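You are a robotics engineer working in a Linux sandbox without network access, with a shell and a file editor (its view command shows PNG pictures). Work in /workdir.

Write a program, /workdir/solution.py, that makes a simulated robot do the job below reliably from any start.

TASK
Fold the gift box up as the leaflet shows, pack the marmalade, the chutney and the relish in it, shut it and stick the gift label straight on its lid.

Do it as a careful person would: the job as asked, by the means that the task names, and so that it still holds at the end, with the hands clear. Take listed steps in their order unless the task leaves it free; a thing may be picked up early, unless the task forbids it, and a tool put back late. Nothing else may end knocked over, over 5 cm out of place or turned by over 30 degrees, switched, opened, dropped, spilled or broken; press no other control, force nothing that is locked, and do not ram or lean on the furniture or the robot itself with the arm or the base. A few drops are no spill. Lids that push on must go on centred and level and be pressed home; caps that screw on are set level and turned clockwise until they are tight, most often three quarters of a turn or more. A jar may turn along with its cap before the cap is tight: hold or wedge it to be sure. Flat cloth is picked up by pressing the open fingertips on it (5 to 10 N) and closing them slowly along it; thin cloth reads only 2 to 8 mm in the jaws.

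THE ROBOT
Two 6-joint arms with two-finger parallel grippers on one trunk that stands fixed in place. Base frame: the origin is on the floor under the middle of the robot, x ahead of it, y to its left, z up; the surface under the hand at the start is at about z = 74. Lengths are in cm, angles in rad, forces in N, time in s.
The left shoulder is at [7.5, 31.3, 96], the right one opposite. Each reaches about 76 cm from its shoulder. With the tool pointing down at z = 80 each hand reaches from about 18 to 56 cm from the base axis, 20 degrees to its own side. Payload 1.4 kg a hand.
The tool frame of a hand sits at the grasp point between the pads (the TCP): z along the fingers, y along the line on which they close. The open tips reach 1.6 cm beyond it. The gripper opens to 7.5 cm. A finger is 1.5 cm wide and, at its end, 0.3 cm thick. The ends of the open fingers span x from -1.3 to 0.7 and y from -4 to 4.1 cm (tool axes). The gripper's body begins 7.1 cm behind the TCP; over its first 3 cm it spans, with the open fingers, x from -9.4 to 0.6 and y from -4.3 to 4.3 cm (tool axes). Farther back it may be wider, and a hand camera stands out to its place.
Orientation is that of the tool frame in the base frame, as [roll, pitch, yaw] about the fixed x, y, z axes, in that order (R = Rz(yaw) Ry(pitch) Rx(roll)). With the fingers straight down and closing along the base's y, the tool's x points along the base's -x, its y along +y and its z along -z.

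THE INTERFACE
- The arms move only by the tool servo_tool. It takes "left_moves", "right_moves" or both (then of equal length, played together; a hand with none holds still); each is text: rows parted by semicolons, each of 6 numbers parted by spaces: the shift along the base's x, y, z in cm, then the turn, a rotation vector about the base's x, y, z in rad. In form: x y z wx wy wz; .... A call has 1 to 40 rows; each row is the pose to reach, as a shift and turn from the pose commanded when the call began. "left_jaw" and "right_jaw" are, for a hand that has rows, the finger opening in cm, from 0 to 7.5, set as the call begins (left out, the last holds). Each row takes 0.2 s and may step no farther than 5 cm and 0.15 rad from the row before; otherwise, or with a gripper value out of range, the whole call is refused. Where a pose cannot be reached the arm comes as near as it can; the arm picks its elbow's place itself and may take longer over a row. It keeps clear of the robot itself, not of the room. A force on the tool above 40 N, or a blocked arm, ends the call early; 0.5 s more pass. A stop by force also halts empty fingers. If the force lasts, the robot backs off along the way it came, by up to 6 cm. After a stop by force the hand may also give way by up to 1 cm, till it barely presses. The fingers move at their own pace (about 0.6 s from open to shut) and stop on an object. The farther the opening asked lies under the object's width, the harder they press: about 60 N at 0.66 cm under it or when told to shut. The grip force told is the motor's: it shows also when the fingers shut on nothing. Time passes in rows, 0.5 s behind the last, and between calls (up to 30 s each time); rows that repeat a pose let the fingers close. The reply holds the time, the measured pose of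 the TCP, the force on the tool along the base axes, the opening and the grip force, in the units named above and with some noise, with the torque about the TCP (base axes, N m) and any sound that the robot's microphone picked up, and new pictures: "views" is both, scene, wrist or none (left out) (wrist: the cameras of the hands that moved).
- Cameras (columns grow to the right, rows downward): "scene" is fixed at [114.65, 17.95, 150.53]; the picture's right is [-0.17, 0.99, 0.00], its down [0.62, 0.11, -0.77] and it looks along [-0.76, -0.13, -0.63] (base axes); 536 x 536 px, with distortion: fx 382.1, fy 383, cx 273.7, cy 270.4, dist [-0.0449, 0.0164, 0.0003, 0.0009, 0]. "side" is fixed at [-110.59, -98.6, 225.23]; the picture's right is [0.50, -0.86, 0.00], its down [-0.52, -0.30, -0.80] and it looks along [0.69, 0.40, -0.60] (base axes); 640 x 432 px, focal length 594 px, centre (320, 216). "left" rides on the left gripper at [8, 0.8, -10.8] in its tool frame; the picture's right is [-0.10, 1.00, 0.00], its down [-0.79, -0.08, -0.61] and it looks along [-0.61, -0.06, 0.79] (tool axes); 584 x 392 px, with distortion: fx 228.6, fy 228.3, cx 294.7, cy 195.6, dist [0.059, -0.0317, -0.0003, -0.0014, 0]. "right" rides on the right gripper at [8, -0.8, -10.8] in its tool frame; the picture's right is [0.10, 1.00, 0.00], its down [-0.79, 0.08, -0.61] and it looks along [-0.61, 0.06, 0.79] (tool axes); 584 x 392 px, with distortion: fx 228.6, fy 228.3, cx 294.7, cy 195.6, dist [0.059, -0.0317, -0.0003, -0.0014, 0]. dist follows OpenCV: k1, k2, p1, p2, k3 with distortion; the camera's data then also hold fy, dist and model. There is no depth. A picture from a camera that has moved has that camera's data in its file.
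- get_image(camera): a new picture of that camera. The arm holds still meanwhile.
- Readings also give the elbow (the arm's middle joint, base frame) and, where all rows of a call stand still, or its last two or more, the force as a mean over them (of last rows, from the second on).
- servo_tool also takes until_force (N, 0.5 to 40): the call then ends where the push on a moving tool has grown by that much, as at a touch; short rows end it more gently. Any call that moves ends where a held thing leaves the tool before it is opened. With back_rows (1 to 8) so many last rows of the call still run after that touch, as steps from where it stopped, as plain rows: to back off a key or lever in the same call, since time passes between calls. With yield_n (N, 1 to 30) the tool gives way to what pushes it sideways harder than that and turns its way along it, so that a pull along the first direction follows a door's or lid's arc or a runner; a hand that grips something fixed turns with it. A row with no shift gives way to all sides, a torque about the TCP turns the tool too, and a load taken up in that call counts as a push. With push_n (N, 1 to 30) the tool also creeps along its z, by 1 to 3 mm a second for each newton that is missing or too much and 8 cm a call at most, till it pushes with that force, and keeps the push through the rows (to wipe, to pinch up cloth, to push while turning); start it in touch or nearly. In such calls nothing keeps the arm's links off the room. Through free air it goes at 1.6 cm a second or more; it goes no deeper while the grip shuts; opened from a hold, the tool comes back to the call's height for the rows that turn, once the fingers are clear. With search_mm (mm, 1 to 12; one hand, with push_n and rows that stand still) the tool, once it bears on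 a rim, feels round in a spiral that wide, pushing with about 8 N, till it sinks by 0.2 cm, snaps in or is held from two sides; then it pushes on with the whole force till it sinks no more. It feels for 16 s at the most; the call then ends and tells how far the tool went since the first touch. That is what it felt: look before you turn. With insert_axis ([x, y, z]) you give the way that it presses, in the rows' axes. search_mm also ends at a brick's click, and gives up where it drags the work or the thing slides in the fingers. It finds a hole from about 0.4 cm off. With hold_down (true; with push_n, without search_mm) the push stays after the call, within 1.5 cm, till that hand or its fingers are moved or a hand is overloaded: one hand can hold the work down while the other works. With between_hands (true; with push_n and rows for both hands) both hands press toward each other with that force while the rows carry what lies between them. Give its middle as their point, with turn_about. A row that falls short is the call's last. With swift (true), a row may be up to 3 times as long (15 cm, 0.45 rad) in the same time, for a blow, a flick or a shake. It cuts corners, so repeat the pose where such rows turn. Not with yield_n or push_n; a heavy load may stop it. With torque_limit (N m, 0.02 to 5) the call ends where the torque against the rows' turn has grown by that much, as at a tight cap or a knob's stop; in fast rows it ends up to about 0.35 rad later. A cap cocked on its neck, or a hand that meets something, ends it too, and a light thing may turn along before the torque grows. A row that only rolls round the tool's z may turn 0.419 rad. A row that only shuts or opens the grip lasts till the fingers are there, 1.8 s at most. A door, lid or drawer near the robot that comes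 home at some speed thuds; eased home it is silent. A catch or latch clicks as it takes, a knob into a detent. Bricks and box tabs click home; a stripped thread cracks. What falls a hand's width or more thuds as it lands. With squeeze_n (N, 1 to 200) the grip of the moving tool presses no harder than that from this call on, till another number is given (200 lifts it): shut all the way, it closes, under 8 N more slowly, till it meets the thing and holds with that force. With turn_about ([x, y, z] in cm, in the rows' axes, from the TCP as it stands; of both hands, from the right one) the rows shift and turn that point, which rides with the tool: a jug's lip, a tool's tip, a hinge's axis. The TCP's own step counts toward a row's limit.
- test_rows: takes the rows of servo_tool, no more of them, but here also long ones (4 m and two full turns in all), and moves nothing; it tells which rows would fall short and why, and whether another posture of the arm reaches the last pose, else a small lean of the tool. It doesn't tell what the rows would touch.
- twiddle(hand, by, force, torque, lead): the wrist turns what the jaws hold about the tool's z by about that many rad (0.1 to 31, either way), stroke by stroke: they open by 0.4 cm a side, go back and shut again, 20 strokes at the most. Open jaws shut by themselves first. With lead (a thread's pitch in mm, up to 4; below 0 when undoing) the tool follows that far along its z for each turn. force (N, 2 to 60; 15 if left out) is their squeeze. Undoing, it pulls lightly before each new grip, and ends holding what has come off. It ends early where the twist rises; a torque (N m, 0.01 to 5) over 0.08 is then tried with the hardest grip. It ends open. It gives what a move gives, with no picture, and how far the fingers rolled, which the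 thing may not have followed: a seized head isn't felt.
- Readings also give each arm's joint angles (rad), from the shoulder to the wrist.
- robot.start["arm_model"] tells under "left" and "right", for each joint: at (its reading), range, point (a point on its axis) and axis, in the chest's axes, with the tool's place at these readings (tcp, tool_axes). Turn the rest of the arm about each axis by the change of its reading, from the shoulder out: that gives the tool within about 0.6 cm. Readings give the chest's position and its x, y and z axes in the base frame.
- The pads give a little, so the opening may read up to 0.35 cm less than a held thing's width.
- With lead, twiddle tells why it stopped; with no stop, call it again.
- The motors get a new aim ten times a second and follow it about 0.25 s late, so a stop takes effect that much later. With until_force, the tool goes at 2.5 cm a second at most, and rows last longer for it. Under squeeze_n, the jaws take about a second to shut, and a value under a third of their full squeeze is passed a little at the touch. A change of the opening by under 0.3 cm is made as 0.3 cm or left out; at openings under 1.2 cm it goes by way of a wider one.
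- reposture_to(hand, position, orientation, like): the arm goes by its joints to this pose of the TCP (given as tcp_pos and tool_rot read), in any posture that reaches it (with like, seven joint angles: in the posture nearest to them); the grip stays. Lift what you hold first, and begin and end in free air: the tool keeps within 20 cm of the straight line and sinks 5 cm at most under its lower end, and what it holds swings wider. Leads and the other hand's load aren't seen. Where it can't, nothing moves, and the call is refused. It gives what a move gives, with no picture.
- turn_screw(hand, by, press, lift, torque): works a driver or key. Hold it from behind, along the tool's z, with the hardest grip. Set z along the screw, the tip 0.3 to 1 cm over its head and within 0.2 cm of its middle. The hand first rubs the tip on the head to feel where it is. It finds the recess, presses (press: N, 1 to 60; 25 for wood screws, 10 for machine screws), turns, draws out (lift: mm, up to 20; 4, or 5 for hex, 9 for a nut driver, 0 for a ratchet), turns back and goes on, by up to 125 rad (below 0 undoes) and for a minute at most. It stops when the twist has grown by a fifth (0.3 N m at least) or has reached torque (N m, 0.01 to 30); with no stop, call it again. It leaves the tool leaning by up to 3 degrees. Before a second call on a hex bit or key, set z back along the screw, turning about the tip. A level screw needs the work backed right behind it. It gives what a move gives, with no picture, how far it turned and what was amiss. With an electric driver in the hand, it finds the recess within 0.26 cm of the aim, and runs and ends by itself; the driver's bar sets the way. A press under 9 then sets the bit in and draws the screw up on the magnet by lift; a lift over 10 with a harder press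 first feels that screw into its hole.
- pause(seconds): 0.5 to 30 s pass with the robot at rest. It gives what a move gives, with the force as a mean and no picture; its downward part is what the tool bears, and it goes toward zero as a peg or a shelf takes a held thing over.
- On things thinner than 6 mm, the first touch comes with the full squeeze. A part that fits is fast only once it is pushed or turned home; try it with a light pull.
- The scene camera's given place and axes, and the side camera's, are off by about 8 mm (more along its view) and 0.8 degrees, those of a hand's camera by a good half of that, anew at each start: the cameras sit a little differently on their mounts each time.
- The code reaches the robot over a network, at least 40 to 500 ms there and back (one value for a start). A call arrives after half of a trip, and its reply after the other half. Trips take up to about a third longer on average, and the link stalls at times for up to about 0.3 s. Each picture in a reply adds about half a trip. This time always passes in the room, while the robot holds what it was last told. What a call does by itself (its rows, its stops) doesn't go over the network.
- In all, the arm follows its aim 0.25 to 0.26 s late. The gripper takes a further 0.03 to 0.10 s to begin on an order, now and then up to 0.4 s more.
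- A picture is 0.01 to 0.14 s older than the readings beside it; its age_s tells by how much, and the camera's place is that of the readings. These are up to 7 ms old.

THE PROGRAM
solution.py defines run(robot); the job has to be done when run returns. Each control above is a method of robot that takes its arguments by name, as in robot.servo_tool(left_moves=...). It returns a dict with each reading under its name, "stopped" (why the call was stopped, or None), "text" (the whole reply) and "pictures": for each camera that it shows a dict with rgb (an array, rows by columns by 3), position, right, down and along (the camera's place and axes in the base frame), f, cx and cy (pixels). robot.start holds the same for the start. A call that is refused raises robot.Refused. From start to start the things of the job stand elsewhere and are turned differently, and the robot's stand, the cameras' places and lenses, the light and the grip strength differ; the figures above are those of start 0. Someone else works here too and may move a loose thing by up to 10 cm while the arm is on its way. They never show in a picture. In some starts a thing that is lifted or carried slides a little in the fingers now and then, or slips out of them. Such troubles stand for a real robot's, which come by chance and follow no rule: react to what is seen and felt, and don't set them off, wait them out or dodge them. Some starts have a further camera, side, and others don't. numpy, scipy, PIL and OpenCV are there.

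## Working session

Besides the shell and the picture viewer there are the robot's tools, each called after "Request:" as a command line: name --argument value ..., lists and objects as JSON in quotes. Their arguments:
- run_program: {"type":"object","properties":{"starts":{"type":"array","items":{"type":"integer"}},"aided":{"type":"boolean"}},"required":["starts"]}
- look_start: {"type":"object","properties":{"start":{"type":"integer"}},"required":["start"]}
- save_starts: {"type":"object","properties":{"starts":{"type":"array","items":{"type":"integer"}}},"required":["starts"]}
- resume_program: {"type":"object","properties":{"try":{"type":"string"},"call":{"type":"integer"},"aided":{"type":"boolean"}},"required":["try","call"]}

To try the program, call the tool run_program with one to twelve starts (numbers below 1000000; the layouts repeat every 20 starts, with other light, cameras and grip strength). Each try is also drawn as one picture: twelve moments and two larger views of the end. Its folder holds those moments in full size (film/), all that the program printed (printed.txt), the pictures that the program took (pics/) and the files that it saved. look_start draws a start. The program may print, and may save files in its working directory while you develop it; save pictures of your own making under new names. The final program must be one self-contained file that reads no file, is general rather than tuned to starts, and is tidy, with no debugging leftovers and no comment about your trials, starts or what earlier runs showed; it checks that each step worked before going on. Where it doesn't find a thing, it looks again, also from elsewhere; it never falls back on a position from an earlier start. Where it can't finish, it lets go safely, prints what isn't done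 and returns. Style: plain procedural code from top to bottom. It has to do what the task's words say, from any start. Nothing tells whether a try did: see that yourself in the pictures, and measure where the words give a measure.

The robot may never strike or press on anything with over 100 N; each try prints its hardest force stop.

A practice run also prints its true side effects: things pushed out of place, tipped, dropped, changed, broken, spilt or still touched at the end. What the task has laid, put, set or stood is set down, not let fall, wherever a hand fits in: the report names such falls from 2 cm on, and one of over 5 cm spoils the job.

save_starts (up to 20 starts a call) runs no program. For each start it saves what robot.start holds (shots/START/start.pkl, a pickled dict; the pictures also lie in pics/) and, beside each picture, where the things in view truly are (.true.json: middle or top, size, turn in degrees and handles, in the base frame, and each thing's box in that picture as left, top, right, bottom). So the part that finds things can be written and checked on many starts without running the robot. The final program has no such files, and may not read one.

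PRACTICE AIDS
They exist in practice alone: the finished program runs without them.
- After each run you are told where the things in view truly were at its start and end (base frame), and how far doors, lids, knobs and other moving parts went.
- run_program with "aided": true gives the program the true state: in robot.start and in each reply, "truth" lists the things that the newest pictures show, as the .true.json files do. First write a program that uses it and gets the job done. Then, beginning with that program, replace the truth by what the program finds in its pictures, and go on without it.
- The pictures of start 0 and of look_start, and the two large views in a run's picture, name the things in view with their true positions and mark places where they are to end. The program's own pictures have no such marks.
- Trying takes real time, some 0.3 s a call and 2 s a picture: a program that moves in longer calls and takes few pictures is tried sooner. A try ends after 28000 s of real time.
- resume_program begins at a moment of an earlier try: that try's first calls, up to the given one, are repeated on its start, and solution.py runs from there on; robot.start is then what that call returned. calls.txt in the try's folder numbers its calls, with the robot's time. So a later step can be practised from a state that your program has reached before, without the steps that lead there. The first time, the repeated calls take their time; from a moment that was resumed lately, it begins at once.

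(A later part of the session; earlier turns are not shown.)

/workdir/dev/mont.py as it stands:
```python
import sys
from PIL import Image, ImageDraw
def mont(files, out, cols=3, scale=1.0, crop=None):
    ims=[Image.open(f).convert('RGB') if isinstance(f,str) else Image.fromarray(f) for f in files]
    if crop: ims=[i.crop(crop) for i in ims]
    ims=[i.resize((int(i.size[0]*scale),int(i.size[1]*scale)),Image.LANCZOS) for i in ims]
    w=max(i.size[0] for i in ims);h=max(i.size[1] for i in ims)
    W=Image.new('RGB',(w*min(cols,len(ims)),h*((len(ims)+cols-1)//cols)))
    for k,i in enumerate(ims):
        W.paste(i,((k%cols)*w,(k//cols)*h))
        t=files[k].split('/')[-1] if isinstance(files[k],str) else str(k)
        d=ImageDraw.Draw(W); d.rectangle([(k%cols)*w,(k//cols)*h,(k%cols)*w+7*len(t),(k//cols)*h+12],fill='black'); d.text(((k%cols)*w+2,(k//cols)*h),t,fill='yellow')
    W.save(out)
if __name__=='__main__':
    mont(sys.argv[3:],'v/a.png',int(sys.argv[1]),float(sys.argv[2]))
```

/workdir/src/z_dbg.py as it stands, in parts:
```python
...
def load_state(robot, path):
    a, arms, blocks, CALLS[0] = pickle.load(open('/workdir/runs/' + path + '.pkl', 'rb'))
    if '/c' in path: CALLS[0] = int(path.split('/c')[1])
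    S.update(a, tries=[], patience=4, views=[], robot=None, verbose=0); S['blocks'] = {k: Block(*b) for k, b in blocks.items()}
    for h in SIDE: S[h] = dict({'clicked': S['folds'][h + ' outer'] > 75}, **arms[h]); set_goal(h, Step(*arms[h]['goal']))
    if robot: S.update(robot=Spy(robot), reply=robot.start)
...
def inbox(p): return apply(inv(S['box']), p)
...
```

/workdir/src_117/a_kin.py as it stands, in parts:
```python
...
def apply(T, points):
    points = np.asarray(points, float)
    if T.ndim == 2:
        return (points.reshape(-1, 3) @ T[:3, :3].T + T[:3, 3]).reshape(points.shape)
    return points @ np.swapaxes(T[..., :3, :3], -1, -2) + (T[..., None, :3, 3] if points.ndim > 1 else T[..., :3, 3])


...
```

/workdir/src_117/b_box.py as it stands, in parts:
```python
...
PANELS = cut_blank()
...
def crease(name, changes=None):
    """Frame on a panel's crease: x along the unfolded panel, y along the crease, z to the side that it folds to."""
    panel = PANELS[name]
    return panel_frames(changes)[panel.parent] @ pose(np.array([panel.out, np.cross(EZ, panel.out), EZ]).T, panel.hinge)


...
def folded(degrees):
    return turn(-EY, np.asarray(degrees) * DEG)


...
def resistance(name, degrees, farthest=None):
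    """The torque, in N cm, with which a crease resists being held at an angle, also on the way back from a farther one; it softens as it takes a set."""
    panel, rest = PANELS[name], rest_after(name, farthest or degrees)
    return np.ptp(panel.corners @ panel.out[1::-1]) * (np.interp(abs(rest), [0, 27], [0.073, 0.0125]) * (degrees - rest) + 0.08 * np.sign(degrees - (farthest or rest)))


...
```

```bash
cd /workdir; cat runs/118_start119/log.txt | cut -c1-260; ls runs/118_start119 runs/118_start119/pics | head -80; cat src/z_dbg.py
```

```text
636 ## 1318s shut_lid r 
636   shut the lid r -0.26 (5.7 -1.5 21.2 z+3+4-7 x+2-8-4) (-2.7 -1.5 10.2 z+4+4-7 x+2-8-3) (-6.0 -1.5 6.4 z+1+4-8 x+1-8-4)
636   tight: step 10 of 16 front#1 -0.26
640 glance 0.57 [-0.08 -0.16]
641      at [-4.97 -2.52 12.42] lag [0.3  0.52 0.32] rot [ 1. -1.  0.] F [4. 2. 2.] gap 3.8 0.1
642       43 6 10 (0.0 -0.0 0) lid=49(-5) ri=94(90) rt=86(90) tuck=79(51) tilt 0
642   hold l 0.22 (6.6 -0.1 4.4 z-3-4-7 x-2+8-4) (-2.1 -1.5 11.6 z+3+4-7 x+2-8-4)
646 glance 0.50 [-0.02  0.03]
647      at [ 6.55 -0.02  3.6 ] lag [ 0.06 -0.1   0.8 ] rot [-0. -1. -0.] F [ 3. -2.  1.] gap 0.0 45.7
648       43 6 10 (0.0 -0.0 0) lid=49(42) rt=86(90) tuck=80(85) tilt 0
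649      at [-4.99 -2.67  9.39] lag [1.28 0.67 1.19] rot [ 2. -3. -0.] F [-8. -3.  3.] gap 3.83 1.1
650       43 6 10 (0.0 -0.0 0) lid=62(42) rt=86(90) tuck=97(85) tilt 0
650      at [5.94 0.19 3.5 ] lag [ 0.67 -0.32  0.9 ] rot [-1. -2. -0.] F [-3.  3. -1.] gap 0.0 45.8
651      at [-4.94 -2.68  9.32] lag [1.23 0.68 1.25] rot [ 2. -3. -0.] F [-8. -3.  5.] gap 3.6 9.1
652       43 6 10 (0.0 -0.0 0) lid=62(42) rt=86(90) tuck=100(85) tilt 0
656      at [-4.7  -2.35  6.65] lag [-0.31  0.35 -0.05] rot [0. 0. 1.] F [-1. -0.  4.] gap 3.0 0.8
657       44 7 12 (1.5 0.1 2) lid=79(42) rt=86(90) tuck=78(85) tilt 0
659      at [-2.38 -1.99  6.93] lag [ 0.03 -0.01 -0.31] rot [-0.  0. -0.] F [-0.  0. 10.] gap 7.23 1.3
660       44 6 12 (1.1 0.1 2) lid=87(42) rt=86(90) tuck=34(85) tilt 0
669 ##   > q0.59 43 6 13 (0.6 0.1 3) lid=53(91) tuck=44(90)
669 ## 1368s crease_flaps r 
669   fold its wing r 0.06 (-0.6 -9.9 10.0 z+5+7-3 x+6-6-4) (-0.2 -7.0 10.6 z+5+7-3 x+6-6-4) (0.0 -6.4 10.8 z+5+7-3 x+6-6-4)
669   tight: step 1 of 12 right top#1 0.06
673 glance 0.50 [-0.27 -0.22]
675     clamp at [ 0.05 -6.57 10.92] lag [-0.16  0.35  0.01] rot [ 0. -0.  1.] F [ 4.  1. -0.] gap 0.59 25.0
675   push 0 l 0.60 (-7.2 -1.2 13.3 z+6-6-3 x-2+2-9) (-6.0 -1.2 10.2 z+6-6-3 x-2+2-9) (-4.1 -1.2 9.1 z+6-6-3 x-2+2-9)
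683      at [-4.02 -3.52 15.46] lag [-0.21  2.52 -6.33] rot [11.  8.  2.] F [-11.   3.  16.] gap 0.0 45.4
684       46 4 5 (2.6 -3.2 -8) lid=57(53) ri=94(90) rt=86(90) tuck=6(44) tilt 0
695 ##   > q0.59 43 6 12 (0.2 -0.0 -0) tuck=34(61)
695 ## 1421s crease_flaps r 
695   fold its wing r 0.48 (-0.4 -9.9 10.3 z+4+8-3 x+6-5-5) (0.0 -7.0 10.9 z+4+8-3 x+6-5-5) (0.2 -6.4 11.1 z+4+8-3 x+6-5-5)
699 glance 0.51 [-0.32  0.04]
701     clamp at [ 0.25 -6.49 11.32] lag [-0.13  0.27 -0.09] rot [ 0. -0.  1.] F [ 1. -1.  0.] gap 0.53 24.5
701   push 0 l 0.60 (-6.8 -1.2 14.7 z+4-7-5 x+1+6-7) (-6.1 -1.2 11.0 z+4-7-5 x+1+6-7) (-4.0 -1.2 9.5 z+4-7-5 x+1+6-7)
709      at [-2.95 -3.49 14.5 ] lag [-1.2   2.49 -4.84] rot [8. 6. 2.] F [-9.  3. 21.] gap 0.0 45.6
710       46 5 8 (2.1 -2.1 -4) lid=56(50) rt=86(90) tuck=10(34) tilt 2
721 ##   > q0.59 43 7 12 (0.0 0.4 -0) tuck=35(61)
721 ## 1475s crease_flaps r 
721   fold its wing r 0.42 (-0.5 -9.9 10.4 z+2+9-2 x+7-2-6) (-0.0 -7.0 10.9 z+2+9-2 x+7-2-6) (0.2 -6.3 11.2 z+2+9-2 x+7-2-6)
725 glance 0.51 [-0.36  0.11]
727     clamp at [ 0.15 -6.31 11.17] lag [-0.02  0.09  0.07] rot [ 0. -1.  1.] F [ 0. -2.  2.] gap 0.53 25.0
727   push 0 l 0.60 (-6.6 -1.0 14.8 z+9-1-2 x-2-3-8) (-5.9 -1.0 11.1 z+9-1-2 x-2-3-8) (-3.7 -1.0 9.6 z+9-1-2 x-2-3-8)
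735      at [-3.99 -0.93  9.73] lag [ 0.03 -0.07 -0.08] rot [-0.  0. -0.] F [-5. -1.  4.] gap 0.0 46.4
736       44 7 9 (0.3 0.1 -3) rt=86(90) tuck=112(35) tilt 0
747 ##   > q0.53 44 7 9 (0.3 0.1 -3) tuck=49(61)
747 ## 1531s shut_lid r 
747   shut the lid r -0.16 (-3.8 2.5 14.5 z+1+4-8 x+1-8-4) (-2.0 2.5 9.8 z+2+4-8 x+1-8-4) (-4.6 2.5 6.4 z+1+4-8 x+1-8-4)
747   tight: step 10 of 16 front#1 -0.16
747   hold l 0.08 (6.7 5.8 4.4 z-2-6-7 x-7+5-2) (-3.8 2.5 14.5 z+1+4-8 x+1-8-4)
751 glance 0.57 [-0.13  0.02] [-0.03 -0.11]
752      at [6.52 6.   4.2 ] lag [ 0.14 -0.16  0.21] rot [-0. -0. -0.] F [-3.  1.  2.] gap 0.0 46.1
753       44 7 9 (0.0 0.0 0) rt=86(90) tilt 0
754      at [-4.59  2.03  9.87] lag [ 0.88 -0.03  0.7 ] rot [ 1. -1. -1.] F [-9. -1.  3.] gap 4.55 2.1
755       44 7 9 (0.0 0.0 0) lid=61(47) rt=86(90) tuck=98(49) tilt 0
755      at [6.15 5.93 4.37] lag [ 0.51 -0.09  0.05] rot [-0. -1. -0.] F [5. 1. 1.] gap 0.0 46.0
756      at [-4.58  2.03  9.87] lag [ 0.87 -0.03  0.71] rot [ 1. -1. -1.] F [-9. -3.  4.] gap 4.42 10.5
757       44 7 9 (0.0 0.0 0) lid=61(47) rt=86(90) tuck=100(49) tilt 0
758      at [-5.15  2.08  7.69] lag [ 0.13 -0.08 -1.08] rot [-1. -0.  0.] F [-1.  3.  4.] gap 3.86 4.8
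759       44 7 10 (0.4 0.1 1) lid=75(47) rt=86(90) tuck=88(49) tilt 0
761      at [-1.27  2.05  6.85] lag [ 0.31 -0.05 -0.2 ] rot [ 0. -0.  0.] F [-4. -2. 12.] gap 7.19 1.4
762       44 7 10 (0.4 0.1 1) lid=87(47) rt=86(90) tuck=36(49) tilt 0
771 ##   > q0.58 44 7 10 (0.4 0.1 1) lw=111(104) lid=55(91) rw=109(104) tuck=44(90) TRUE lw=103 rw=103
771 ## 1574s shut_lid r 
771   shut the lid r -0.16 (-4.7 0.5 13.1 z+1+4-8 x+1-8-4) (-2.0 0.5 9.8 z+2+4-8 x+1-8-4) (-4.6 0.5 6.4 z+1+4-8 x+1-8-4)
771   tight: step 10 of 16 front#1 -0.16
771   hold l 0.08 (6.7 5.8 4.4 z-2-6-7 x-7+5-2) (-4.7 0.5 13.1 z+1+4-8 x+1-8-4)
775 glance 0.56 [-0.05  0.11] [ 0.12 -0.01]
776      at [6.63 5.83 4.58] lag [ 0.02  0.01 -0.17] rot [ 0.  0. -0.] F [-0.  0.  1.] gap 0.0 45.7
777       44 7 10 (-0.1 -0.1 -0) lw=103(111) rt=86(90) rw=103(109) tilt 0
778      at [-4.27 -0.7   9.74] lag [0.56 0.7  0.83] rot [ 2. -1. -0.] F [-14.  -5.   1.] gap 4.59 2.5
779       44 7 16 (0.3 -0.5 6) lw=103(111) lid=65(55) rt=86(90) rw=103(109) tuck=96(44) tilt 0
779      at [5.98 5.75 4.39] lag [0.68 0.09 0.02] rot [-0. -2. -0.] F [4. 1. 1.] gap 0.0 46.0
780      at [-4.19 -1.17  9.64] lag [0.48 1.17 0.94] rot [ 3. -1. -0.] F [-10.  -5.   4.] gap 4.06 17.8
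781       45 7 19 (0.7 -0.6 9) lw=103(111) lid=64(55) rt=86(90) rw=103(109) tuck=97(44) tilt 0
782      at [-4.98 -1.09  7.27] lag [-0.03  1.09 -0.66] rot [ 2. -0.  1.] F [ 1. -0.  4.] gap 3.73 5.1
783       45 7 20 (0.8 -0.5 10) lw=103(111) lid=79(55) rt=86(90) rw=103(109) tuck=84(44) tilt 0
785      at [-1.17 -0.08  6.86] lag [ 0.22  0.08 -0.22] rot [-0. -0.  0.] F [-2. -1. 11.] gap 7.23 1.2
786       45 7 20 (0.8 -0.4 10) lw=103(111) lid=87(55) rt=86(90) rw=103(109) tuck=36(44) tilt 0
795 ##   > q0.60 45 7 20 (0.8 -0.3 10) lid=56(91) rw=103(109) tuck=43(90) TRUE lw=103
795 ## 1610s shut_lid r 
795   shut the lid r -0.16 (-4.8 0.5 13.1 z+1+4-8 x+1-8-4) (-2.0 0.5 9.8 z+2+4-8 x+1-8-4) (-4.6 0.5 6.4 z+1+4-8 x+1-8-4)
795   tight: step 10 of 16 front#1 -0.16
795   hold l 0.10 (6.6 5.9 4.4 z-3-5-7 x-6+6-2) (-4.8 0.5 13.1 z+1+4-8 x+1-8-4)
799 glance 0.57 [-0.08  0.14] [-0.01  0.01]
800      at [6.58 5.88 4.37] lag [ 0.05 -0.03  0.05] rot [ 0. -0. -0.] F [ 1. -1.  2.] gap 0.0 45.6
801       45 7 20 (-0.0 -0.1 0) lw=103(109) rt=86(90) tilt 0
802      at [-4.25 -0.79  9.86] lag [0.54 0.79 0.72] rot [ 2. -1. -0.] F [-13.  -4.   2.] gap 4.65 2.4
803       46 7 27 (0.4 -0.4 8) lw=103(109) lid=62(56) rt=86(90) tuck=98(43) tilt 0
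803      at [5.85 5.95 4.37] lag [ 0.78 -0.1   0.05] rot [-0. -2.  0.] F [3. 2. 2.] gap 0.0 45.9
804      at [-4.09 -1.12  9.78] lag [0.38 1.12 0.8 ] rot [ 3. -1.  0.] F [-12.  -3.   4.] gap 4.42 11.4
805       46 7 29 (0.6 -0.5 10) lw=103(109) lid=62(56) rt=86(90) tuck=99(43) tilt 0
806      at [-4.73 -1.23  7.31] lag [-0.28  1.23 -0.7 ] rot [2. 0. 2.] F [ 2. -0.  2.] gap 3.89 3.2
807       46 7 31 (1.1 -0.4 12) lw=103(109) lid=79(56) rt=86(90) tuck=83(43) tilt 0
809      at [-1.13 -0.38  6.86] lag [ 0.18  0.38 -0.22] rot [ 0. -0.  1.] F [-3. -1. 11.] gap 7.19 1.1
810       46 7 31 (1.3 -0.3 12) lw=103(109) lid=87(56) rt=86(90) tuck=34(43) tilt 0
819 ##   > q0.56 46 7 31 (1.2 -0.2 12) lw=102(109) lid=56(91) rw=112(103) tuck=40(90) TRUE rw=102
819 {'servo_tool': (91, 871), 'right': (14, 17), 'scene': (39, 62), 'side': (12, 14), 'left': (11, 12), 'reposture_to': (16, 27)}
runs/118_start119:
c665.pkl
c691.pkl
c717.pkl
c743.pkl
c767.pkl
c791.pkl
calls.txt
film
film.png
log.txt
pics
printed.txt
solution.py
views.pkl

runs/118_start119/pics:
696_right.json
696_right.png
697_scene.json
697_scene.png
698_side.json
698_side.png
700_scene.json
700_scene.png
702_left.json
702_left.png
703_scene.json
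703_scene.png
704_side.json
704_side.png
706_scene.json
706_scene.png
708_scene.json
708_scene.png
710_scene.json
710_scene.png
715_scene.json
715_scene.png
718_scene.json
718_scene.png
724_left.json
724_left.png
725_right.json
725_right.png
726_scene.json
726_scene.png
727_side.json
727_side.png
729_right.json
729_right.png
730_scene.json
730_scene.png
731_side.json
731_side.png
742_scene.json
742_scene.png
750_left.json
750_left.png
751_right.json
751_right.png
752_scene.json
752_scene.png
753_side.json
753_side.png
755_right.json
755_right.png
756_scene.json
756_scene.png
757_side.json
757_side.png
768_scene.json
768_scene.png
776_left.json
776_left.png
777_right.json
777_right.png
778_scene.json
778_scene.png
779_side.json
import pickle, os, time
np.set_printoptions(precision=2, suppress=True, linewidth=200)
TRUTH = {}; CALLS = [0]; REAL = {}; OFF = []; NOTES = []
LONG = {'front wall': 'front', 'back wall': 'back', 'tuck flap': 'tuck', 'lid': 'lid'}
for _s in SIDE: LONG.update({_s + ' front ear': _s + ' front ear', _s + ' back ear': _s + ' back ear', _s + ' outer wall': _s + ' outer', _s + ' wall top': _s + ' top', _s + ' inner wall': _s + ' inner', _s + ' lid wing': _s + ' wing'})
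def short(n): return n if ' ' not in n else ''.join(w[0] for w in n.split())
def log(*a):
    if S['robot'] and not OFF: print(CALLS[0], *a, file=open('log.txt', 'a'))
    elif S.get('verbose'): print(*a)
def note(t):
    NOTES.append(t); log('##' if t[0] == ' ' or not S['robot'] else '## %.0fs' % S['reply']['time_s'], t)
class Spy:
    def __init__(self, robot): self.r = robot; self.start = robot.start; self.Refused = robot.Refused
    def __getattr__(self, k):
        def f(**kw):
            t0 = time.time(); r = getattr(self.r, k)(**kw); CALLS[0] += 1; REAL.setdefault(kw.get('camera', k), []).append(time.time() - t0)
            for t in r.get('truth', []) if r.get('pictures') else []: TRUTH[t['name']] = dict(t, call=CALLS[0])
            for l in r['text'].split('\n'):
                if any(w in l for w in ('out of reach', 'sound', 'heard', 'click', 'thud')) and 'can: row 1 (' not in l: log('!!', l[:170])
            if r.get('stopped') and 'held thing' not in r['stopped']: log('!! stopped', r['stopped'][8:75], *[np.array(r[h + '_joint angles']) for h in SIDE if h in r['stopped']])
            return r
        return f
def save_state(name):
    pickle.dump(({k: v for k, v in S.items() if k not in ('robot', 'reply', 'left', 'right', 'blocks', 'tries', 'views')}, {h: dict(S[h], goal=tuple(S[h]['goal'])) for h in SIDE}, {k: tuple(b) for k, b in S['blocks'].items()}, CALLS[0]), open(name + '.pkl', 'wb'))
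def load_state(robot, path):
    a, arms, blocks, CALLS[0] = pickle.load(open('/workdir/runs/' + path + '.pkl', 'rb'))
    if '/c' in path: CALLS[0] = int(path.split('/c')[1])
    S.update(a, tries=[], patience=4, views=[], robot=None, verbose=0); S['blocks'] = {k: Block(*b) for k, b in blocks.items()}
    for h in SIDE: S[h] = dict({'clicked': S['folds'][h + ' outer'] > 75}, **arms[h]); set_goal(h, Step(*arms[h]['goal']))
    if robot: S.update(robot=Spy(robot), reply=robot.start)
def true_folds(since, T=TRUTH): return {LONG[n[9:]]: t['now'] for n, t in T.items() if 'now' in t and t['call'] > since}
def true_box(T=TRUTH):
    b = T['gift box']; yaw = (b['yaw'] + 90) * DEG
    d = [(np.arctan2(t['axis'][1], t['axis'][0]) - yaw + np.pi / 4) % (np.pi / 2) - np.pi / 4 for n, t in T.items() if 'wall' in n and t['call'] == b['call']]
    return on_table(*b['centre'][:2], yaw + np.mean(d + [0]))
def state_text(box, folds, was_box, was):
    d = inv(was_box) @ box
    return '%.0f %.0f %.0f (%.1f %.1f %.0f) ' % (*box[:2, 3], heading(box) / DEG, *d[:2, 3], heading(d) / DEG) + ' '.join('%s=%.0f(%.0f)' % (short(n), a, was[n]) for n, a in sorted(folds.items()) if abs(a - was[n]) > 3.5)
def tracked(state, fit):
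    folds = dict(zip(NAMES[1:], state[3:])); T = on_table(*state[:3] * [1, 1, DEG]); text = ''
    if 'gift box' in TRUTH:
        got = true_folds(CALLS[0] - 3); d = inv(true_box()) @ T
        for sd in SIDE:
            if sd + ' top' in got and sd + ' inner' in got and abs(got[sd + ' top'] - folds[sd + ' top']) < 25: got[sd + ' inner'] += got.pop(sd + ' top') - folds[sd + ' top']
        text = ' '.join('%s=%.0f' % (short(n), a) for n, a in got.items() if abs(a - folds[n]) > 5) + (' tilt %s' % TRUTH['gift box']['tilt'] if TRUTH['gift box']['tilt'] > 1 else '')
        if np.abs(d[:2, 3]).max() > .3 or abs(heading(d)) > DEG: text += ' off %.1f %.1f %.1f' % (*d[:2, 3], heading(d) / DEG)
    note('  > q%.2f ' % fit + state_text(T, folds, S['box'], S['folds']) + (' TRUE ' + text if text else ''))
    if S['reply']['time_s'] > LIMIT or max(sum(n.startswith(w) for n in NOTES) for w in ('shut_lid', 'press_lid', 'move_label', 'crease')) > 3: raise KeyboardInterrupt
_survey = survey
def survey(hands=tuple(SIDE)):
    _survey(hands)
    if S['robot'] and len(hands) == 2: save_state('c%d' % (CALLS[0] - 2 - len(S['cameras'])))
LIMIT = 2150; SHOW = 0


def inbox(p): return apply(inv(S['box']), p)
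def descr(step):
    T = inv(S['box']) @ step.pose
    return '(%.1f %.1f %.1f z%+.0f%+.0f%+.0f x%+.0f%+.0f%+.0f)' % (*apply(T, TIP), *T[:3, 2] * 9, *T[:3, 0] * 9)
def say(tag, hand, spare, *steps): log(' ', tag, hand[0], '%.2f' % spare, *[descr(s) for s in steps])
def why(hand, step, alone=True):
    q, m = ik(hand, step.pose); a = body(hand, q, step.jaw); q2 = q + give(hand, q, step.force, step.point); b = body(hand, q2, step.jaw)
    o = {'limit%s' % q.round(1): (20 * (min(m, (q2 - Q_LOW).min(), (Q_HIGH - q2).min()) - .05) - S['caution'], 0), 'arms': (min(arms_gap(a, S[other(hand)]['body'][0]) - 1.5, arms_gap(b, S[other(hand)]['body'][1]) - 2.5), 0)}
    def put(k, g): o[k] = (g.min(), g.argmin())
    put('table', a[:, 2] - TABLE + .6 * ON_FINGER - RADII - MARGINS)
    for k, bl in S['blocks'].items(): put(k, block_distance(bl, a) - RADII - MARGINS - S['caution'])
    for k, f in panel_frames(step.folds).items(): put(k, panel_distance(k, f, a) + 9 * (k in step.touch) * ON_FINGER - RADII - MARGINS)
    put('trunk', np.min([block_distance(bl, p) for bl in TRUNK for p in (a, b)], 0) - RADII - .8 - S['caution'])
    if alone: del o['arms']
    k = min(o, key=lambda k: o[k][0]); return '%s#%d %.2f' % (k, o[k][1], o[k][0])
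def chosen(hand, plans, spares, costs, purpose):
    if not (S['robot'] and not OFF or S.get('verbose')): return
    steps, spare = plans[costs.argmin()], spares[:, costs.argmin()]
    say(purpose, hand, spare.min(), steps[1], steps[len(steps) // 2], steps[-3])
    if spare.min() < -0.4 and S.get('verbose'):
        full = np.array([[slack(hand, s, True) for s in p] for p in plans])
        for k in np.argsort(-full.min(1))[:2]: print('    step', full[k].argmin(), descr(plans[k][full[k].argmin()]), why(hand, plans[k][full[k].argmin()]))
    elif spare.min() < 0.1: log('  tight: step', spare.argmin(), 'of', len(steps), why(hand, steps[spare.argmin()]))
def probe(hand, tag=''):
    if not S['robot']: return
    r = S['reply']; g = S[hand]['goal']
    log('   ', tag, 'at', inbox(apply(where(hand), g.point)), 'lag', S['box'][:3, :3].T @ lag(hand), 'rot', (S['box'][:3, :3].T @ logrot(g.pose[:3, :3] @ where(hand)[:3, :3].T) / DEG).round(0), 'F', (S['box'][:3, :3].T @ r[hand + '_wrist_force']).round(0), 'gap', opening(hand), r[hand + '_finger_force'])
def show(hand):
    if not S['robot']: return
    probe(hand)
    if SHOW: S['tag'] = 'show'; look('scene'); S['tag'] = None
    if TRUTH: log('     ', state_text(true_box(), true_folds(CALLS[0] - 1), S['box'], S['folds']), 'tilt', TRUTH['gift box']['tilt'])
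def label_now(tag):
    if not S['robot']: return
    if TRUTH: t = TRUTH['gift label']; log(tag, CALLS[0] - t['call'], apply(inv(true_box()), t['centre']), t['yaw'] - TRUTH['gift box']['yaw'], t['tilt'], t['foot_top_z'])
_look = look
def look(name):
    v = _look(name); enc = lambda a: cv2.imencode('.png', a.astype(np.uint8), [cv2.IMWRITE_PNG_COMPRESSION, 1])[1]
    import sys
    pickle.dump(dict(view=(enc(v.rgb), v.pose, v.lens, v.dist, v.name, enc(v.clear)), call=CALLS[0], tag=S.get('tag') or sys._getframe(1).f_code.co_name, box=S['box'], folds=dict(S['folds']), q={h: true_angles(h) for h in SIDE}, gaps={h: opening(h) for h in SIDE},
                     blocks={k: tuple(b) for k, b in S['blocks'].items()}, note=NOTES[-1:], truth={n: t for n, t in TRUTH.items() if t['call'] == CALLS[0]}), open('views.pkl', 'ab'))
    return v
def wrapped(job):
    t0 = time.time()
    try: job()
    except (Trouble, KeyboardInterrupt) as e: print('GAVE UP', e, [n for n in NOTES if n[0] != ' '][-2:])
    except Exception as e:
        import traceback; traceback.print_exc(file=open('log.txt', 'a')); print('CRASH', repr(e)[:100], traceback.extract_tb(e.__traceback__)[-1][1:3])
    print('real %.0f cpu %.0f jobs %d' % (time.time() - t0, time.process_time(), len([n for n in NOTES if n[0] != ' '])))
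    log({k: (len(v), round(sum(v))) for k, v in REAL.items()})
whole_run = run
def main():
    for step in (fold_box, pack_jars, shut_box, label_box): step()
def scratch(robot, job):
    for t in robot.start.get('truth', []): TRUTH[t['name']] = dict(t, call=0)
    wrapped(lambda: job(Spy(robot)))
def resume(robot, job):
    load_state(robot, FROM); wrapped(job)
```

```bash
cd /workdir; cat /tmp/t22 | tail -30; echo ---; tail -20 /tmp/a | cut -c1-400; echo ---; tail -20 /tmp/b | cut -c1-400; cat dev/sl.py
```

```text
55 0.57 l90:+0.03@88 | 55 0.65 l90:-0.02@91 | 55 0.55 l90:-0.03@92 r90:-0.04@92 | 56 0.58 l51:-0.00@51 | 56 0.65 l90:-0.29@91 | 56 0.57 l90:+0.00@90 r90:-0.01@90 | 60 0.60 l90:-0.35@87 | 60 0.57 l90:-0.00@91 | 60 0.56 l90:+0.00@90 r90:-0.01@90 | 62 0.62 l52:+0.01@52 | 62 0.59 l90:+0.01@90 | 62 0.55 l90:+0.00@90 r90:-0.01@89 | 66 0.59 l90:+0.00@90 | 66 0.46 l90:+0.01@90 r90:+0.01@92 | 68 0.64 l90:-0.00@89 | 68 0.52 l90:-0.02@90 r90:-0.03@90 | 72 0.54 l90:+0.01@89 | 72 0.57 l90:-0.05@89 r90:-0.06@89 | 77 0.58 l90:-0.00@92 | 77 0.59 l90:-0.00@91 r90:-0.02@90 | 81 0.61 r90:-0.27@74 | 81 0.58 l90:+0.01@90 r90:-0.00@91 | 83 0.58 r90:-0.01@89 | 83 0.50 l90:+0.04@89 r90:+0.04@89 | 100 0.56 l90:+0.02@91 | 100 0.51 l90:+0.02@91 r90:-0.00@90 | 102 0.56 l53:+0.03@53 | 102 0.57 l90:-0.00@91 | 102 0.56 l90:-0.01@90 r90:-0.01@90 | 103 0.60 l90:+0.02@88 | 103 0.55 l90:-0.02@89 r90:-0.03@89 | 104 0.67 l90:-0.46@88 | 104 0.56 l90:-0.01@91 r90:-0.01@91 | 107 0.60 l90:+0.00@91 | 107 0.57 l90:-0.03@92 r90:-0.05@90 | 111 0.62 r90:-0.01@89 | 111 0.54 l90:+0.01@91 r90:+0.00@90 | 113 0.66 l90:-0.44@89 | 113 0.55 l90:+0.01@90 r90:+0.00@89 | 115 0.68 l47:+0.00@47 | 115 0.67 l90:-0.26@92 | 115 0.61 l90:-0.00@89 r90:+0.02@90 | 116 0.45 l90:+0.17@51 | 116 0.58 l94:+0.07@50 | 116 0.59 l94:+0.07@50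 | 116 0.59 l94:+0.07@50 | 117 0.58 l90:-0.02@90 | 117 0.56 l90:-0.01@91 r90:-0.00@91 | 118 0.51 l90:+0.07@53 | 118 0.49 l86:+0.08@23 | 118 0.50 l86:+0.05@23 | 118 0.50 l85:+0.06@23 | 119 0.59 l90:-0.07@89 | 119 0.54 l90:+0.01@90 r90:+0.02@89 | ---
16 OK 45s p.r; [ 30. -12. -32.] n4;p.l;p.l;p.r;raise_b.r; [ 40. -9. -24.] n0;sweep_o.l;e.l;e.l;e.r;e.r; [ 38. -15. -8.] c0.1 n2;raise_s.l;close_s.l; [40. 0. 0.] n0;raise_s.r;close_s.r;j.l;j.l;j.l;crease_.l;shut_li.l; [42. 0. 16.] n0;move_la.r
2 OK 58s p.r; [ 26. -21. -24.] n4;p.l;p.r; [ 32. -12. -48.] n3;p.r;sweep_o.l;raise_b.r;e.l; [ 40. -3. -16.] n0;e.l;e.r;e.r; [ 42. -15. -24.] n7;raise_s.l;close_s.l; [42. 3. -8.] n0;raise_s.r;close_s.r;j.l;j.l;j.l; [40. 0. -8.] n1;crease_.r;shut_li.l;move_la.r
3 OK 35s p.l;p.r;p.r;raise_b.r; [40. -9. -8.] n0;p.l;sweep_o.l;e.l;e.l;e.r;e.r;raise_s.r;close_s.r; [ 40. -18. -24.] n8;raise_s.l;close_s.l;j.l;j.l;j.r; [38. 0. 0.] n0;crease_.l;shut_li.l;move_la.r
4 OK 45s p.l; [ 28. -12. -16.] n0;p.r;p.r;raise_b.r; [ 40. -12. 0.] n0;p.l;sweep_o.l;e.l;e.l;e.r;e.r; [ 46. -12. -16.] c0.1 n7;raise_s.l;close_s.l;raise_s.r;close_s.r;j.l;j.l;j.l; [38. 0. 0.] n0;crease_.l;shut_li.l; [42. 0. 16.] n0;move_la.r
---
18 OK 59s p.l;p.r;p.l;sweep_o.l; [ 32. -15. -8.] n0;p.r;raise_b.r;e.l;e.l;e.r;e.r; [36. -3. 0.] c0.0 n74;raise_s.r;close_s.r; [ 34. -15. -8.] c0.1 n3;raise_s.l;close_s.l;j.l;j.l;j.l;crease_.l;shut_li.l; [38. -6. 16.] n0;move_la.r
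13 OK 32s p.l;p.r;p.l;sweep_o.l;p.r;raise_b.r;e.l;e.l;e.r;e.r;raise_s.l;close_s.l; [40. 6. 0.] n0;raise_s.r;close_s.r;j.l;j.l; [ 36. 9. -16.] n8;j.l; [38. 0. 0.] n0;crease_.l;shut_li.l;move_la.r
15 OK 52s p.r; [ 30. -15. -16.] n0;p.l;p.r;raise_b.r; [ 38. -15. 0.] n2;p.l;sweep_o.l;e.l;e.r;e.r; [38. -9. 16.] n1;e.l; [ 34. -24. -24.] c0.1 n37;raise_s.l;close_s.l; [38. -6. 16.] n2;raise_s.r;close_s.r; [ 34. -12. 8.] n11;j.l;j.l;j.l;crease_.l;shut_li.l;move_la.r
17 OK 43s p.l;p.r;p.r;sweep_o.l; [ 34. -12. -24.] n0;p.r;raise_b.r;e.l;e.l;e.r; [ 38. -12. 0.] n0;e.r; [ 38. -15. -16.] n4;raise_s.l;close_s.l; [40. -3. 0.] n0;raise_s.r;close_s.r;j.l;j.l;j.l;crease_.l;shut_li.l;move_la.r
import re,glob,sys
for f in sorted(sum([glob.glob('runs/%s_start*/log.txt'%a) for a in sys.argv[1:]], [])):
    t = open(f).read(); i = t.find('s shut_lid')
    if i < 0: continue
    before = re.findall(r'tuck=(\d+)\(61', t[:i])[-1:]; seg = t[i:]; seg = seg[:seg.find('\n', seg.find('##   >'))]
    seg = re.sub(r' +', ' ', seg).replace('[ ', '[')
    m = re.search(r'shut the lid (.) (\S+) \((\S+) (\S+) \S+ (z\S+)', seg); h = re.search(r'hold . \S+ \(\S+ (\S+)', seg)
    ats = re.findall(r'at \[(.*?)\] lag \[(.*?)\].*?F \[(.*?)\] gap ([\d.]+)', seg)
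    r = lambda s: ' '.join('%.1f' % float(v) for v in s.split()[::2])
    print(f[5:-8].replace('start', ''), t.count('s shut_lid'), t.count('s press_lid'), before, m[1], m[4], m[5], 'h', h and h[1], '|'.join(r(a[0]) for a in ats[1:]), ats[0][3], ats[-1][2].split()[2], 'CLICK' * ('click' in seg), *re.findall(r'(?:lid|tuck)=\d+(?=\(9)', seg.split('\n')[-1]))
```

```bash
cd /workdir; cat src/k_job.py; cat src/b_box.py | head -120
```

```text
# ---------------------------------------------------------------- finding room for each job

# What a hand does, with which further arguments, and where the box (x, y, degrees) stands well for the left hand to do it, and what that hand had best be able to do there next.
Job = namedtuple('Job', 'do hand args home then', defaults=(park,))
PLACES = np.mgrid[24:51:2, -24:25:3, -48:49:8].reshape(3, -1).T
SEARCHES = [(1.5, 0.8, 20), (1.2, 0.1, 50), (0.5, 0, 100)]  # room about the card, further room about the arms and places to go through


def either(do, home, *args):
    return [Job(do, hand, args, home) for hand in SIDE]


def rehearse(caution, *actions):
    """Tells whether there is room for some actions, by going through them in thought."""
    real = dict(S)
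    S.update(deepcopy({key: real[key] for key in ('left', 'right', 'folds', 'blocks', 'tries')}), robot=None, caution=caution)
    try:
        for action in actions:
            action()
        return True
    except Trouble as trouble:
        real['why'] = str(trouble)  # dbg
        return False
    finally:
        S.clear()
        S.update(real)


def recall(job, reach=1):
    """A job that has failed several times is not tried again with the same hand and the box in the same place."""
    places = [box for key, box in S['tries'] if key == job[:3]]
    S['retry'] = len(places)
    if sum(np.less(apart(box, S['box']), (3 * reach, 0.15 * reach)).all() for box in places) >= S['patience']:
        raise Trouble('a step fails again and again')


def actions(job, reach=1):
    return partial(recall, job, reach), partial(job.do, job.hand, *job.args), survey, partial(job.then, job.hand)


def box_room(poses, changes=None):
    """How far the card is from the things about it, for a stack of poses of the box."""
    rims = [apply(frame, np.c_[corners, 0 * corners[:, 0]]) for name, frame in panel_frames({**(changes or {}), 'box': np.eye(4)}).items() for corners in [edge_samples(PANELS[name].corners, 2.5, 0, 0)[0]]]
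    points = apply(poses, np.concatenate(rims))
    return np.min([block_distance(block, points).min(-1) for name, block in [*S['blocks'].items(), (None, TRUNK[0])] if name not in JARS or not packed(name)], 0)


def way_to(box):
    return np.dot(apart(S['box'], box), [1, 10])


def relocate(hand, target):
    """The card takes up a short move by bending, so that is overdone, the more the oftener it has been in vain."""
    if S['robot'] and way_to(target) < 2:
        in_vain = sum(len(key) == 2 and way_to(box) < 0.5 for key, box in S['tries'])
        target = between(S['box'], target, 1 + 0.5 * in_vain / (way_to(target) + 0.1))
    if locked(hand) and not shut():
        carry_box(hand, target)
    else:
        slide_box(target)


def find_place(jobs, room, caution, count):
    """A way to move the box to where one of the jobs can be done; so many of the places with that much room are gone through."""
    here = np.array([*S['box'][:2, 3], heading(S['box']) / DEG])
    moves = sum(key == jobs[0][:2] and way_to(box) < 2.5 for key, box in S['tries'])
    places, least = PLACES + (S['patience'] - 4 + moves // 2 * 3) * np.array([0.33, 0.38, 1]) % [2, 3, 8], min(room / 1.5, box_room(S['box'][None])[0] - 0.2)
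    for part in (1, 0.5, 0.25, 0.75, 0.1):
        x, y, yaw = (here + part * (places - here)).T
        places = places[box_room(pose(turn(EZ, yaw * DEG), np.c_[x, y, 0 * x + TABLE])) > (room if part == 1 else least)]

    def distance(place):
        return np.linalg.norm((places - place) * [1.2, 0.5, 0.25], axis=1)
    hands = sorted(SIDE, key=locked, reverse=True)[:max(1, sum(map(locked, SIDE)))]
    costs = np.array([distance(np.multiply(job.home, [1, SIDE[job.hand], SIDE[job.hand]])) + 0.4 * distance(here) for job in jobs])
    for n in range(min(count, costs.size)):
        row, column = np.unravel_index(costs.argmin(), costs.shape)
        job, target = jobs[row], on_table(*places[column] * [1, 1, DEG])
        costs[row] += 20 * np.exp(-distance(places[column]) / 2)
        if rehearse(caution, partial(note_box, target), survey, *actions(job, 1.6)):
            for hand in hands:
                if rehearse(0, partial(relocate, hand, target)):
                    note('move %s c%.1f n%d' % (places[column], caution, n))
                    return partial(relocate, hand, target)


def next_action(ranks, searches):
    """One of the jobs, or else a move of the box to where one can be done; a later rank of jobs is a last resort."""
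    for jobs in filter(None, ranks):
        for job in jobs:
            if rehearse(0, *actions(job)):
                note('%s %s %s' % (job.do.__name__, job.hand[0], short(job.args[0]) if job.args else ''))
                recall(job)
                return job[:3], actions(job)[1]
        log('no room:', S['why'])
        for search in searches:
            if action := find_place(jobs, *search):
                return jobs[0][:2], action


def work(ranks, searches=SEARCHES):
    """Takes one step toward getting a job done, and looks at the outcome. If no step is to be found, it looks again and will try what has failed before."""
    if found := next_action(ranks, searches):
        key, action = found
        S['tries'].append((key, S['box']))
        check(sum(key == tried for tried, _ in S['tries']) < 14, 'a step has failed again and again')
        try:
            action()
        except Trouble as trouble:
            note('TROUBLE %s' % trouble)
            for hand in SIDE:
                S[hand]['laden'] = False
    else:
        S['patience'] += 3
        if S['patience'] > 13 or not S['robot']:
            raise Trouble('there is no room on the table to go on')
    survey()


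# ---------------------------------------------------------------- the job

def tried(do):
    return sum(key[0] == do and len(key) > 2 for key, _ in S['tries'])


def wall_jobs():
    folds, jobs = S['folds'], []
    if folds['front'] < (16 if tried(sweep_over) else 9):
        jobs += either(pinch_up, (41, 2, 5), 'front', (-6, -3, 3, 6))
    elif S['most']['front'] < 62:
        jobs += either(sweep_over, (42, 0, -5), 'front', (-6, -3, 3, 6), 148)
    if folds['back'] < 15 and folds['tuck'] < (16 if tried(raise_back) else 10):
        jobs += either(pinch_up, (33, 0, 30), 'tuck', (-5.5, -3, 0, 3, 5.5))
    elif folds['back'] < 15:
        jobs += either(raise_back, (33, 0, 30))
    elif S['most']['back'] < 52:
        jobs += either(push_back_wall, (38, 0, 15)) + either(raise_back, (33, 0, 30))
    return jobs


def ear_jobs():
    """On walls that are held upright, an ear that stands out would keep its side from being raised."""
    ears = [(hand, hand + ear) for hand in SIDE if not locked(hand) and S['folds'][hand + ' outer'] <= 24 for ear in (' front ear', ' back ear')]
    return [Job(fold_ear, hand, (name,), (40, 0, 0)) for hand, name in ears if S['most'][name] < 72 or S['folds'][name] < 62 + 14 * locked(other(hand))]


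def side_jobs():
    """A side is raised only if there is a place where it can be closed, for it is in the way of closing the other one."""
    sides = [hand for hand in SIDE if not locked(hand)]
    closing = {hand: Job(close_side, hand, (), (39, -6, 4) if len(sides) == 2 else (42, -4, -3)) for hand in sides}
    raising = [Job(raise_side if roll(hand) < 42 else pull_side_up, hand, (), (41, -8, -3)) for hand in sides if S['folds'][hand + ' outer'] <= 24]
    yield [closing[hand] for hand in sides if S['folds'][hand + ' outer'] > 24]
    yield [job._replace(then=close_side) for job in raising]
    for search in SEARCHES:
        yield [job for job in raising if rehearse(0, partial(note_fold, job.hand + ' outer', 78), partial(work, [[closing[job.hand]]], [search]))]


def fold_box():
    while jobs := [Job(pinch_up, hand, (hand + ' inner', (-1, 0, 1)), (34, 0, 0)) for hand in SIDE if roll(hand) < 9 and S['folds']['back'] + S['folds']['front'] < 20]:
        work([jobs])
    while not all(map(locked, SIDE)):
        if jobs := wall_jobs() or ear_jobs():
            work([jobs])
        else:
            work(side_jobs())


def pack_jars():
    """A jar that can't be gripped as the box asks for is first stood beside the box."""
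    for name, spot in zip(JARS, [(1.7, -4.7), (-0.7, 0), (1.7, 4.7)]):
        while not packed(name):
            work([either(move_jar, (38, 3, 0), name, spot), [Job(move_jar, hand, (name, (-2, 17 * s)), (42, -6, 0)) for hand, s in SIDE.items()]])
            if S['robot']:
                seen, fit = find_jar(S['views'][:2], name, S['blocks'][name].pose[:2, 3], 3); log('seat', name, fit, inbox(seen[:3, 3]), inbox(TRUTH[name]['centre']) if name in TRUTH else '')
                if fit > 0.5:
                    note_jar(name, seen[:2, 3])


def shut_box():
    while not shut():
        folds = S['folds']
        if folds['lid'] > 62 and folds['tuck'] > 85:
            work([either(press_lid, (38, 0, 0))])
        elif folds['tuck'] < max(48 - 6 * tried(crease_flaps), 30) or min(folds['left wing'], folds['right wing']) < 90:
            work([[job._replace(then=then) for job in either(crease_flaps, (38, 0, 0))] for then in (shut_lid, park)])
        else:
            work([either(shut_lid, (40, 0, 0))])


def label_box():
    while (label := label_on_lid()) is None:
        work([[job] for job in either(move_label, (42, 0, -18))][::1 if S['blocks']['feeder'].pose[1, 3] > 0 else -1])
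    shut_box()
    check(abs(heading(label)) < 8 * DEG, 'the label lies askew')


def run(robot):
    stages = [(find_things, 'finding the things'), (fold_box, 'folding the box'), (pack_jars, 'packing the jars'), (shut_box, 'shutting the box'), (label_box, 'sticking the label on straight')]
    begin(robot)
    try:
        while stages:
            stages[0][0]()
            del stages[0]
    except (Trouble, robot.Refused) as trouble:
        print('Not done: %s (%s).' % (', '.join(name for _, name in stages), trouble))
    for hand in SIDE:
        with suppress(Trouble, robot.Refused):
            park(hand)


# ---------------------------------------------------------------- the blank
# The box's frame: x from the front wall to the back wall, y to the left, z up from the table.

CARD = 0.28
Panel = namedtuple('Panel', 'parent hinge out corners')  # as it lies flat: a point of its crease, the way from there, its outline


def whole(half):
    return half + [(x, -y) for x, y in half[::-1] if y]


def cut_blank():
    panels = {'base': (None, (0, 0), EX, whole([(-5.65, 9.82), (5.65, 9.82)])),
              'front': ('base', (-5.65, 0), -EX, whole([(-12.1, 9.49), (-5.65, 9.49)])),
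              'back': ('base', (5.65, 0), EX, whole([(5.65, 9.49), (12.13, 9.49)])),
              'lid': ('back', (12.13, 0), EX, whole([(12.13, 8.72), (23.13, 8.72)])),
              'tuck': ('lid', (23.13, 0), EX, whole([(23.13, 8.25), (26.9, 8.25), (27.9, 7.98), (28.63, 7.25), (28.9, 6.25)]))}
    ear = [(6.1, 9.49), (6.1, 14.25), (6.5, 14.67), (10.27, 14.67), (11.78, 12.1), (11.9, 9.49)]
    wing = [(12.4, 8.72), (12.85, 10.45), (13.9, 11.93), (15.4, 13.15), (17.1, 14.25), (20.42, 14.25), (22.4, 8.72)]
    for side, s in SIDE.items():
        for name, parent, x, corners in [('front ear', 'front', -5.65, [(-x, y) for x, y in ear[::-1]]), ('back ear', 'back', 5.65, ear), ('wing', 'lid', 12.13, wing),
                                         ('outer', 'base', 0, [(-5.77, 9.82), (-5.77, 16.33), (5.77, 16.33), (5.77, 9.82)]),
                                         ('top', side + ' outer', 0, [(-5.39, 16.33), (-5.39, 17), (5.39, 17), (5.39, 16.33)]),
                                         ('inner', side + ' top', 0, [(-5.39, 17), (-5.09, 23.2), (5.09, 23.2), (5.39, 17)])]:
            panels[side + ' ' + name] = (parent, (x, s * corners[0][1]), s * EY, [(x, s * y) for x, y in corners[::s]])
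    return {name: Panel(parent, np.r_[hinge, CARD / 2], out, np.array(corners)) for name, (parent, hinge, out, corners) in panels.items()}


PANELS = cut_blank()


@lru_cache(4096)
def hinged(name, degrees):
    panel = PANELS[name]
    return placed(turn([panel.out[1], -panel.out[0], 0], degrees * DEG), panel.hinge, panel.hinge)


def panel_frames(changes=None):
    """For each panel, the pose that takes it from the flat blank to where it is; changes may give other folds (degrees) and another 'box' pose."""
    folds = {**S['folds'], 'box': S['box'], **(changes or {})}
    frames = {None: folds['box']}
    for name, panel in PANELS.items():
        frames[name] = frames[panel.parent] @ hinged(name, folds[name])
    del frames[None]
    return frames


def crease(name, changes=None):
    """Frame on a panel's crease: x along the unfolded panel, y along the crease, z to the side that it folds to."""
    panel = PANELS[name]
    return panel_frames(changes)[panel.parent] @ pose(np.array([panel.out, np.cross(EZ, panel.out), EZ]).T, panel.hinge)


def lying(least=0.97):
    """The panels that are about level."""
    return tuple(name for name, frame in panel_frames().items() if abs(frame[2, 2]) > least)


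def folded(degrees):
    return turn(-EY, np.asarray(degrees) * DEG)


def edge_normals(corners):
    along = unit(np.roll(corners, -1, 0) - corners)
    return np.c_[-along[:, 1], along[:, 0]]


def outside(corners, points):
    """About how far points lie outside a convex, clockwise outline."""
    normals = edge_normals(corners)
    beyond = normals @ np.reshape(points[..., :2], (-1, 2)).T - (corners * normals).sum(1)[:, None]
    return beyond.max(0).reshape(points.shape[:-1])


def panel_length(name):
    return ((PANELS[name].corners - PANELS[name].hinge[:2]) @ PANELS[name].out[:2]).max()


def roll(side):
    """How far a side's inner wall is turned against its outer wall."""
    return S['folds'][side + ' top'] + S['folds'][side + ' inner']


def locked(side):
    return S[side]['clicked'] and S['folds'][side + ' outer'] > 75


def shut():
    return bool(S['folds']['lid'] > 78)


def fast(name):
    """Whether a crease that is hard to see is held at a right angle by the locked sides."""
    side = name.split()[0]
    return all(map(locked, SIDE)) if name in ('front', 'back') else side in SIDE and locked(side) and name.endswith(('ear', 'top', 'inner'))


def rest_after(name, degrees):
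    """Where a panel springs back to from an angle."""
    return max(S['folds'][name], 0.58 * (degrees - 14)) if degrees >= 0 else min(S['folds'][name], 0.58 * (degrees + 14))


def resistance(name, degrees, farthest=None):
    """The torque, in N cm, with which a crease resists being held at an angle, also on the way back from a farther one; it softens as it takes a set."""
    panel, rest = PANELS[name], rest_after(name, farthest or degrees)
    return np.ptp(panel.corners @ panel.out[1::-1]) * (np.interp(abs(rest), [0, 27], [0.073, 0.0125]) * (degrees - rest) + 0.08 * np.sign(degrees - (farthest or rest)))


def note_fold(name, degrees):
    S['folds'][name] = rest_after(name, degrees)


# ---------------------------------------------------------------- room to move

def balls(xs, ys, zs, radius, margin):
    return [(x, y, z, radius, margin) for x in xs for y in ys for z in zs]


FINGER = np.array(balls([-.3, .3], [.15], [1.35], .3, .2) + balls([-1.1, -.4, .2], [.2], [.5], .4, .25) + balls([-2, -1, .1], [.35], [-.6], .5, .3)
                  + balls([-3.1, -1.6, -.1], [.5], [-1.9], .7, .4) + balls([-4.4, -2.4, -.4], [.85], [-3.3], 1, .5)
```

```bash
cd /workdir; cat > dev/t23.py <<'E'
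exec(open('dev/o.py').read()); load_state(None,'117_start119/c636')
print(PANELS['tuck'], PANELS['front'])
f = crease('front'); print('front top', inbox(apply(f, folded(90) @ [6.55,0,0])))
for l,t in [(49,79),(62,97),(62,100),(61,100),(65,96),(62,99),(79,78),(42,85),(48,115),(38,115),(57,115),(65,114),(71,107)]:
    f = crease('tuck', {'lid': l}); print(l,t, inbox(apply(f,[0,0,0])), inbox(apply(f, folded(t) @ [3.6,0,0])), inbox(apply(f, folded(t) @ [5.5,0,0])))
print([ (a, resistance('tuck',a)/3.6) for a in (60,85,115)], [(a,resistance('lid',a)/11) for a in (20,42,60,90)])
E
OMP_NUM_THREADS=1 python3 - < dev/t23.py
```

```text
Panel(parent='lid', hinge=array([23.13,  0.  ,  0.14]), out=array([1., 0., 0.]), corners=array([[23.13,  8.25],
       [26.9 ,  8.25],
       [27.9 ,  7.98],
       [28.63,  7.25],
       [28.9 ,  6.25],
       [28.9 , -6.25],
       [28.63, -7.25],
       [27.9 , -7.98],
       [26.9 , -8.25],
       [23.13, -8.25]])) Panel(parent='base', hinge=array([-5.65,  0.  ,  0.14]), out=array([-1., -0., -0.]), corners=array([[-12.1 ,   9.49],
       [ -5.65,   9.49],
       [ -5.65,  -9.49],
       [-12.1 ,  -9.49]]))
front top [-5.65 -0.    6.69]
49 79 [-2.65  0.   13.84] [-5.49 -0.   11.62] [-6.99  0.   10.45]
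62 97 [-4.06  0.   11.78] [-5.35  0.    8.42] [-6.03  0.    6.65]
62 100 [-4.06  0.   11.78] [-5.17  0.    8.36] [-5.76  0.    6.55]
61 100 [-3.97 -0.   11.95] [-5.14  0.    8.55] [-5.76 -0.    6.75]
65 96 [-4.32 -0.   11.27] [-5.49 -0.    7.86] [-6.11 -0.    6.07]
62 99 [-4.06  0.   11.78] [-5.23  0.    8.38] [-5.85  0.    6.58]
79 78 [-5.15 -0.    8.72] [-6.55 -0.    5.41] [-7.3  -0.    3.66]
42 85 [-1.71 -0.   14.79] [-4.59  0.   12.63] [-6.1   0.   11.48]
48 115 [-2.52 -0.   13.98] [-3.58 -0.   10.54] [-4.13 -0.    8.72]
38 115 [-1.12  0.   15.29] [-2.76  0.   12.08] [-3.62  0.   10.39]
57 115 [-3.58 -0.   12.61] [-4.08  0.    9.05] [-4.34 -0.    7.16]
65 114 [-4.32 -0.   11.27] [-4.38 -0.    7.67] [-4.42 -0.    5.77]
71 107 [-4.75  0.   10.2 ] [-4.88  0.    6.6 ] [-4.94  0.    4.7 ]
[(60, np.float64(0.8965717835382317)), (85, np.float64(2.3288634502048984)), (115, np.float64(3.5990625))] [(20, np.float64(1.8345940001616163)), (42, np.float64(1.62205181586532)), (60, np.float64(0.825057345077441)), (90, np.float64(1.0368872727272729))]
```

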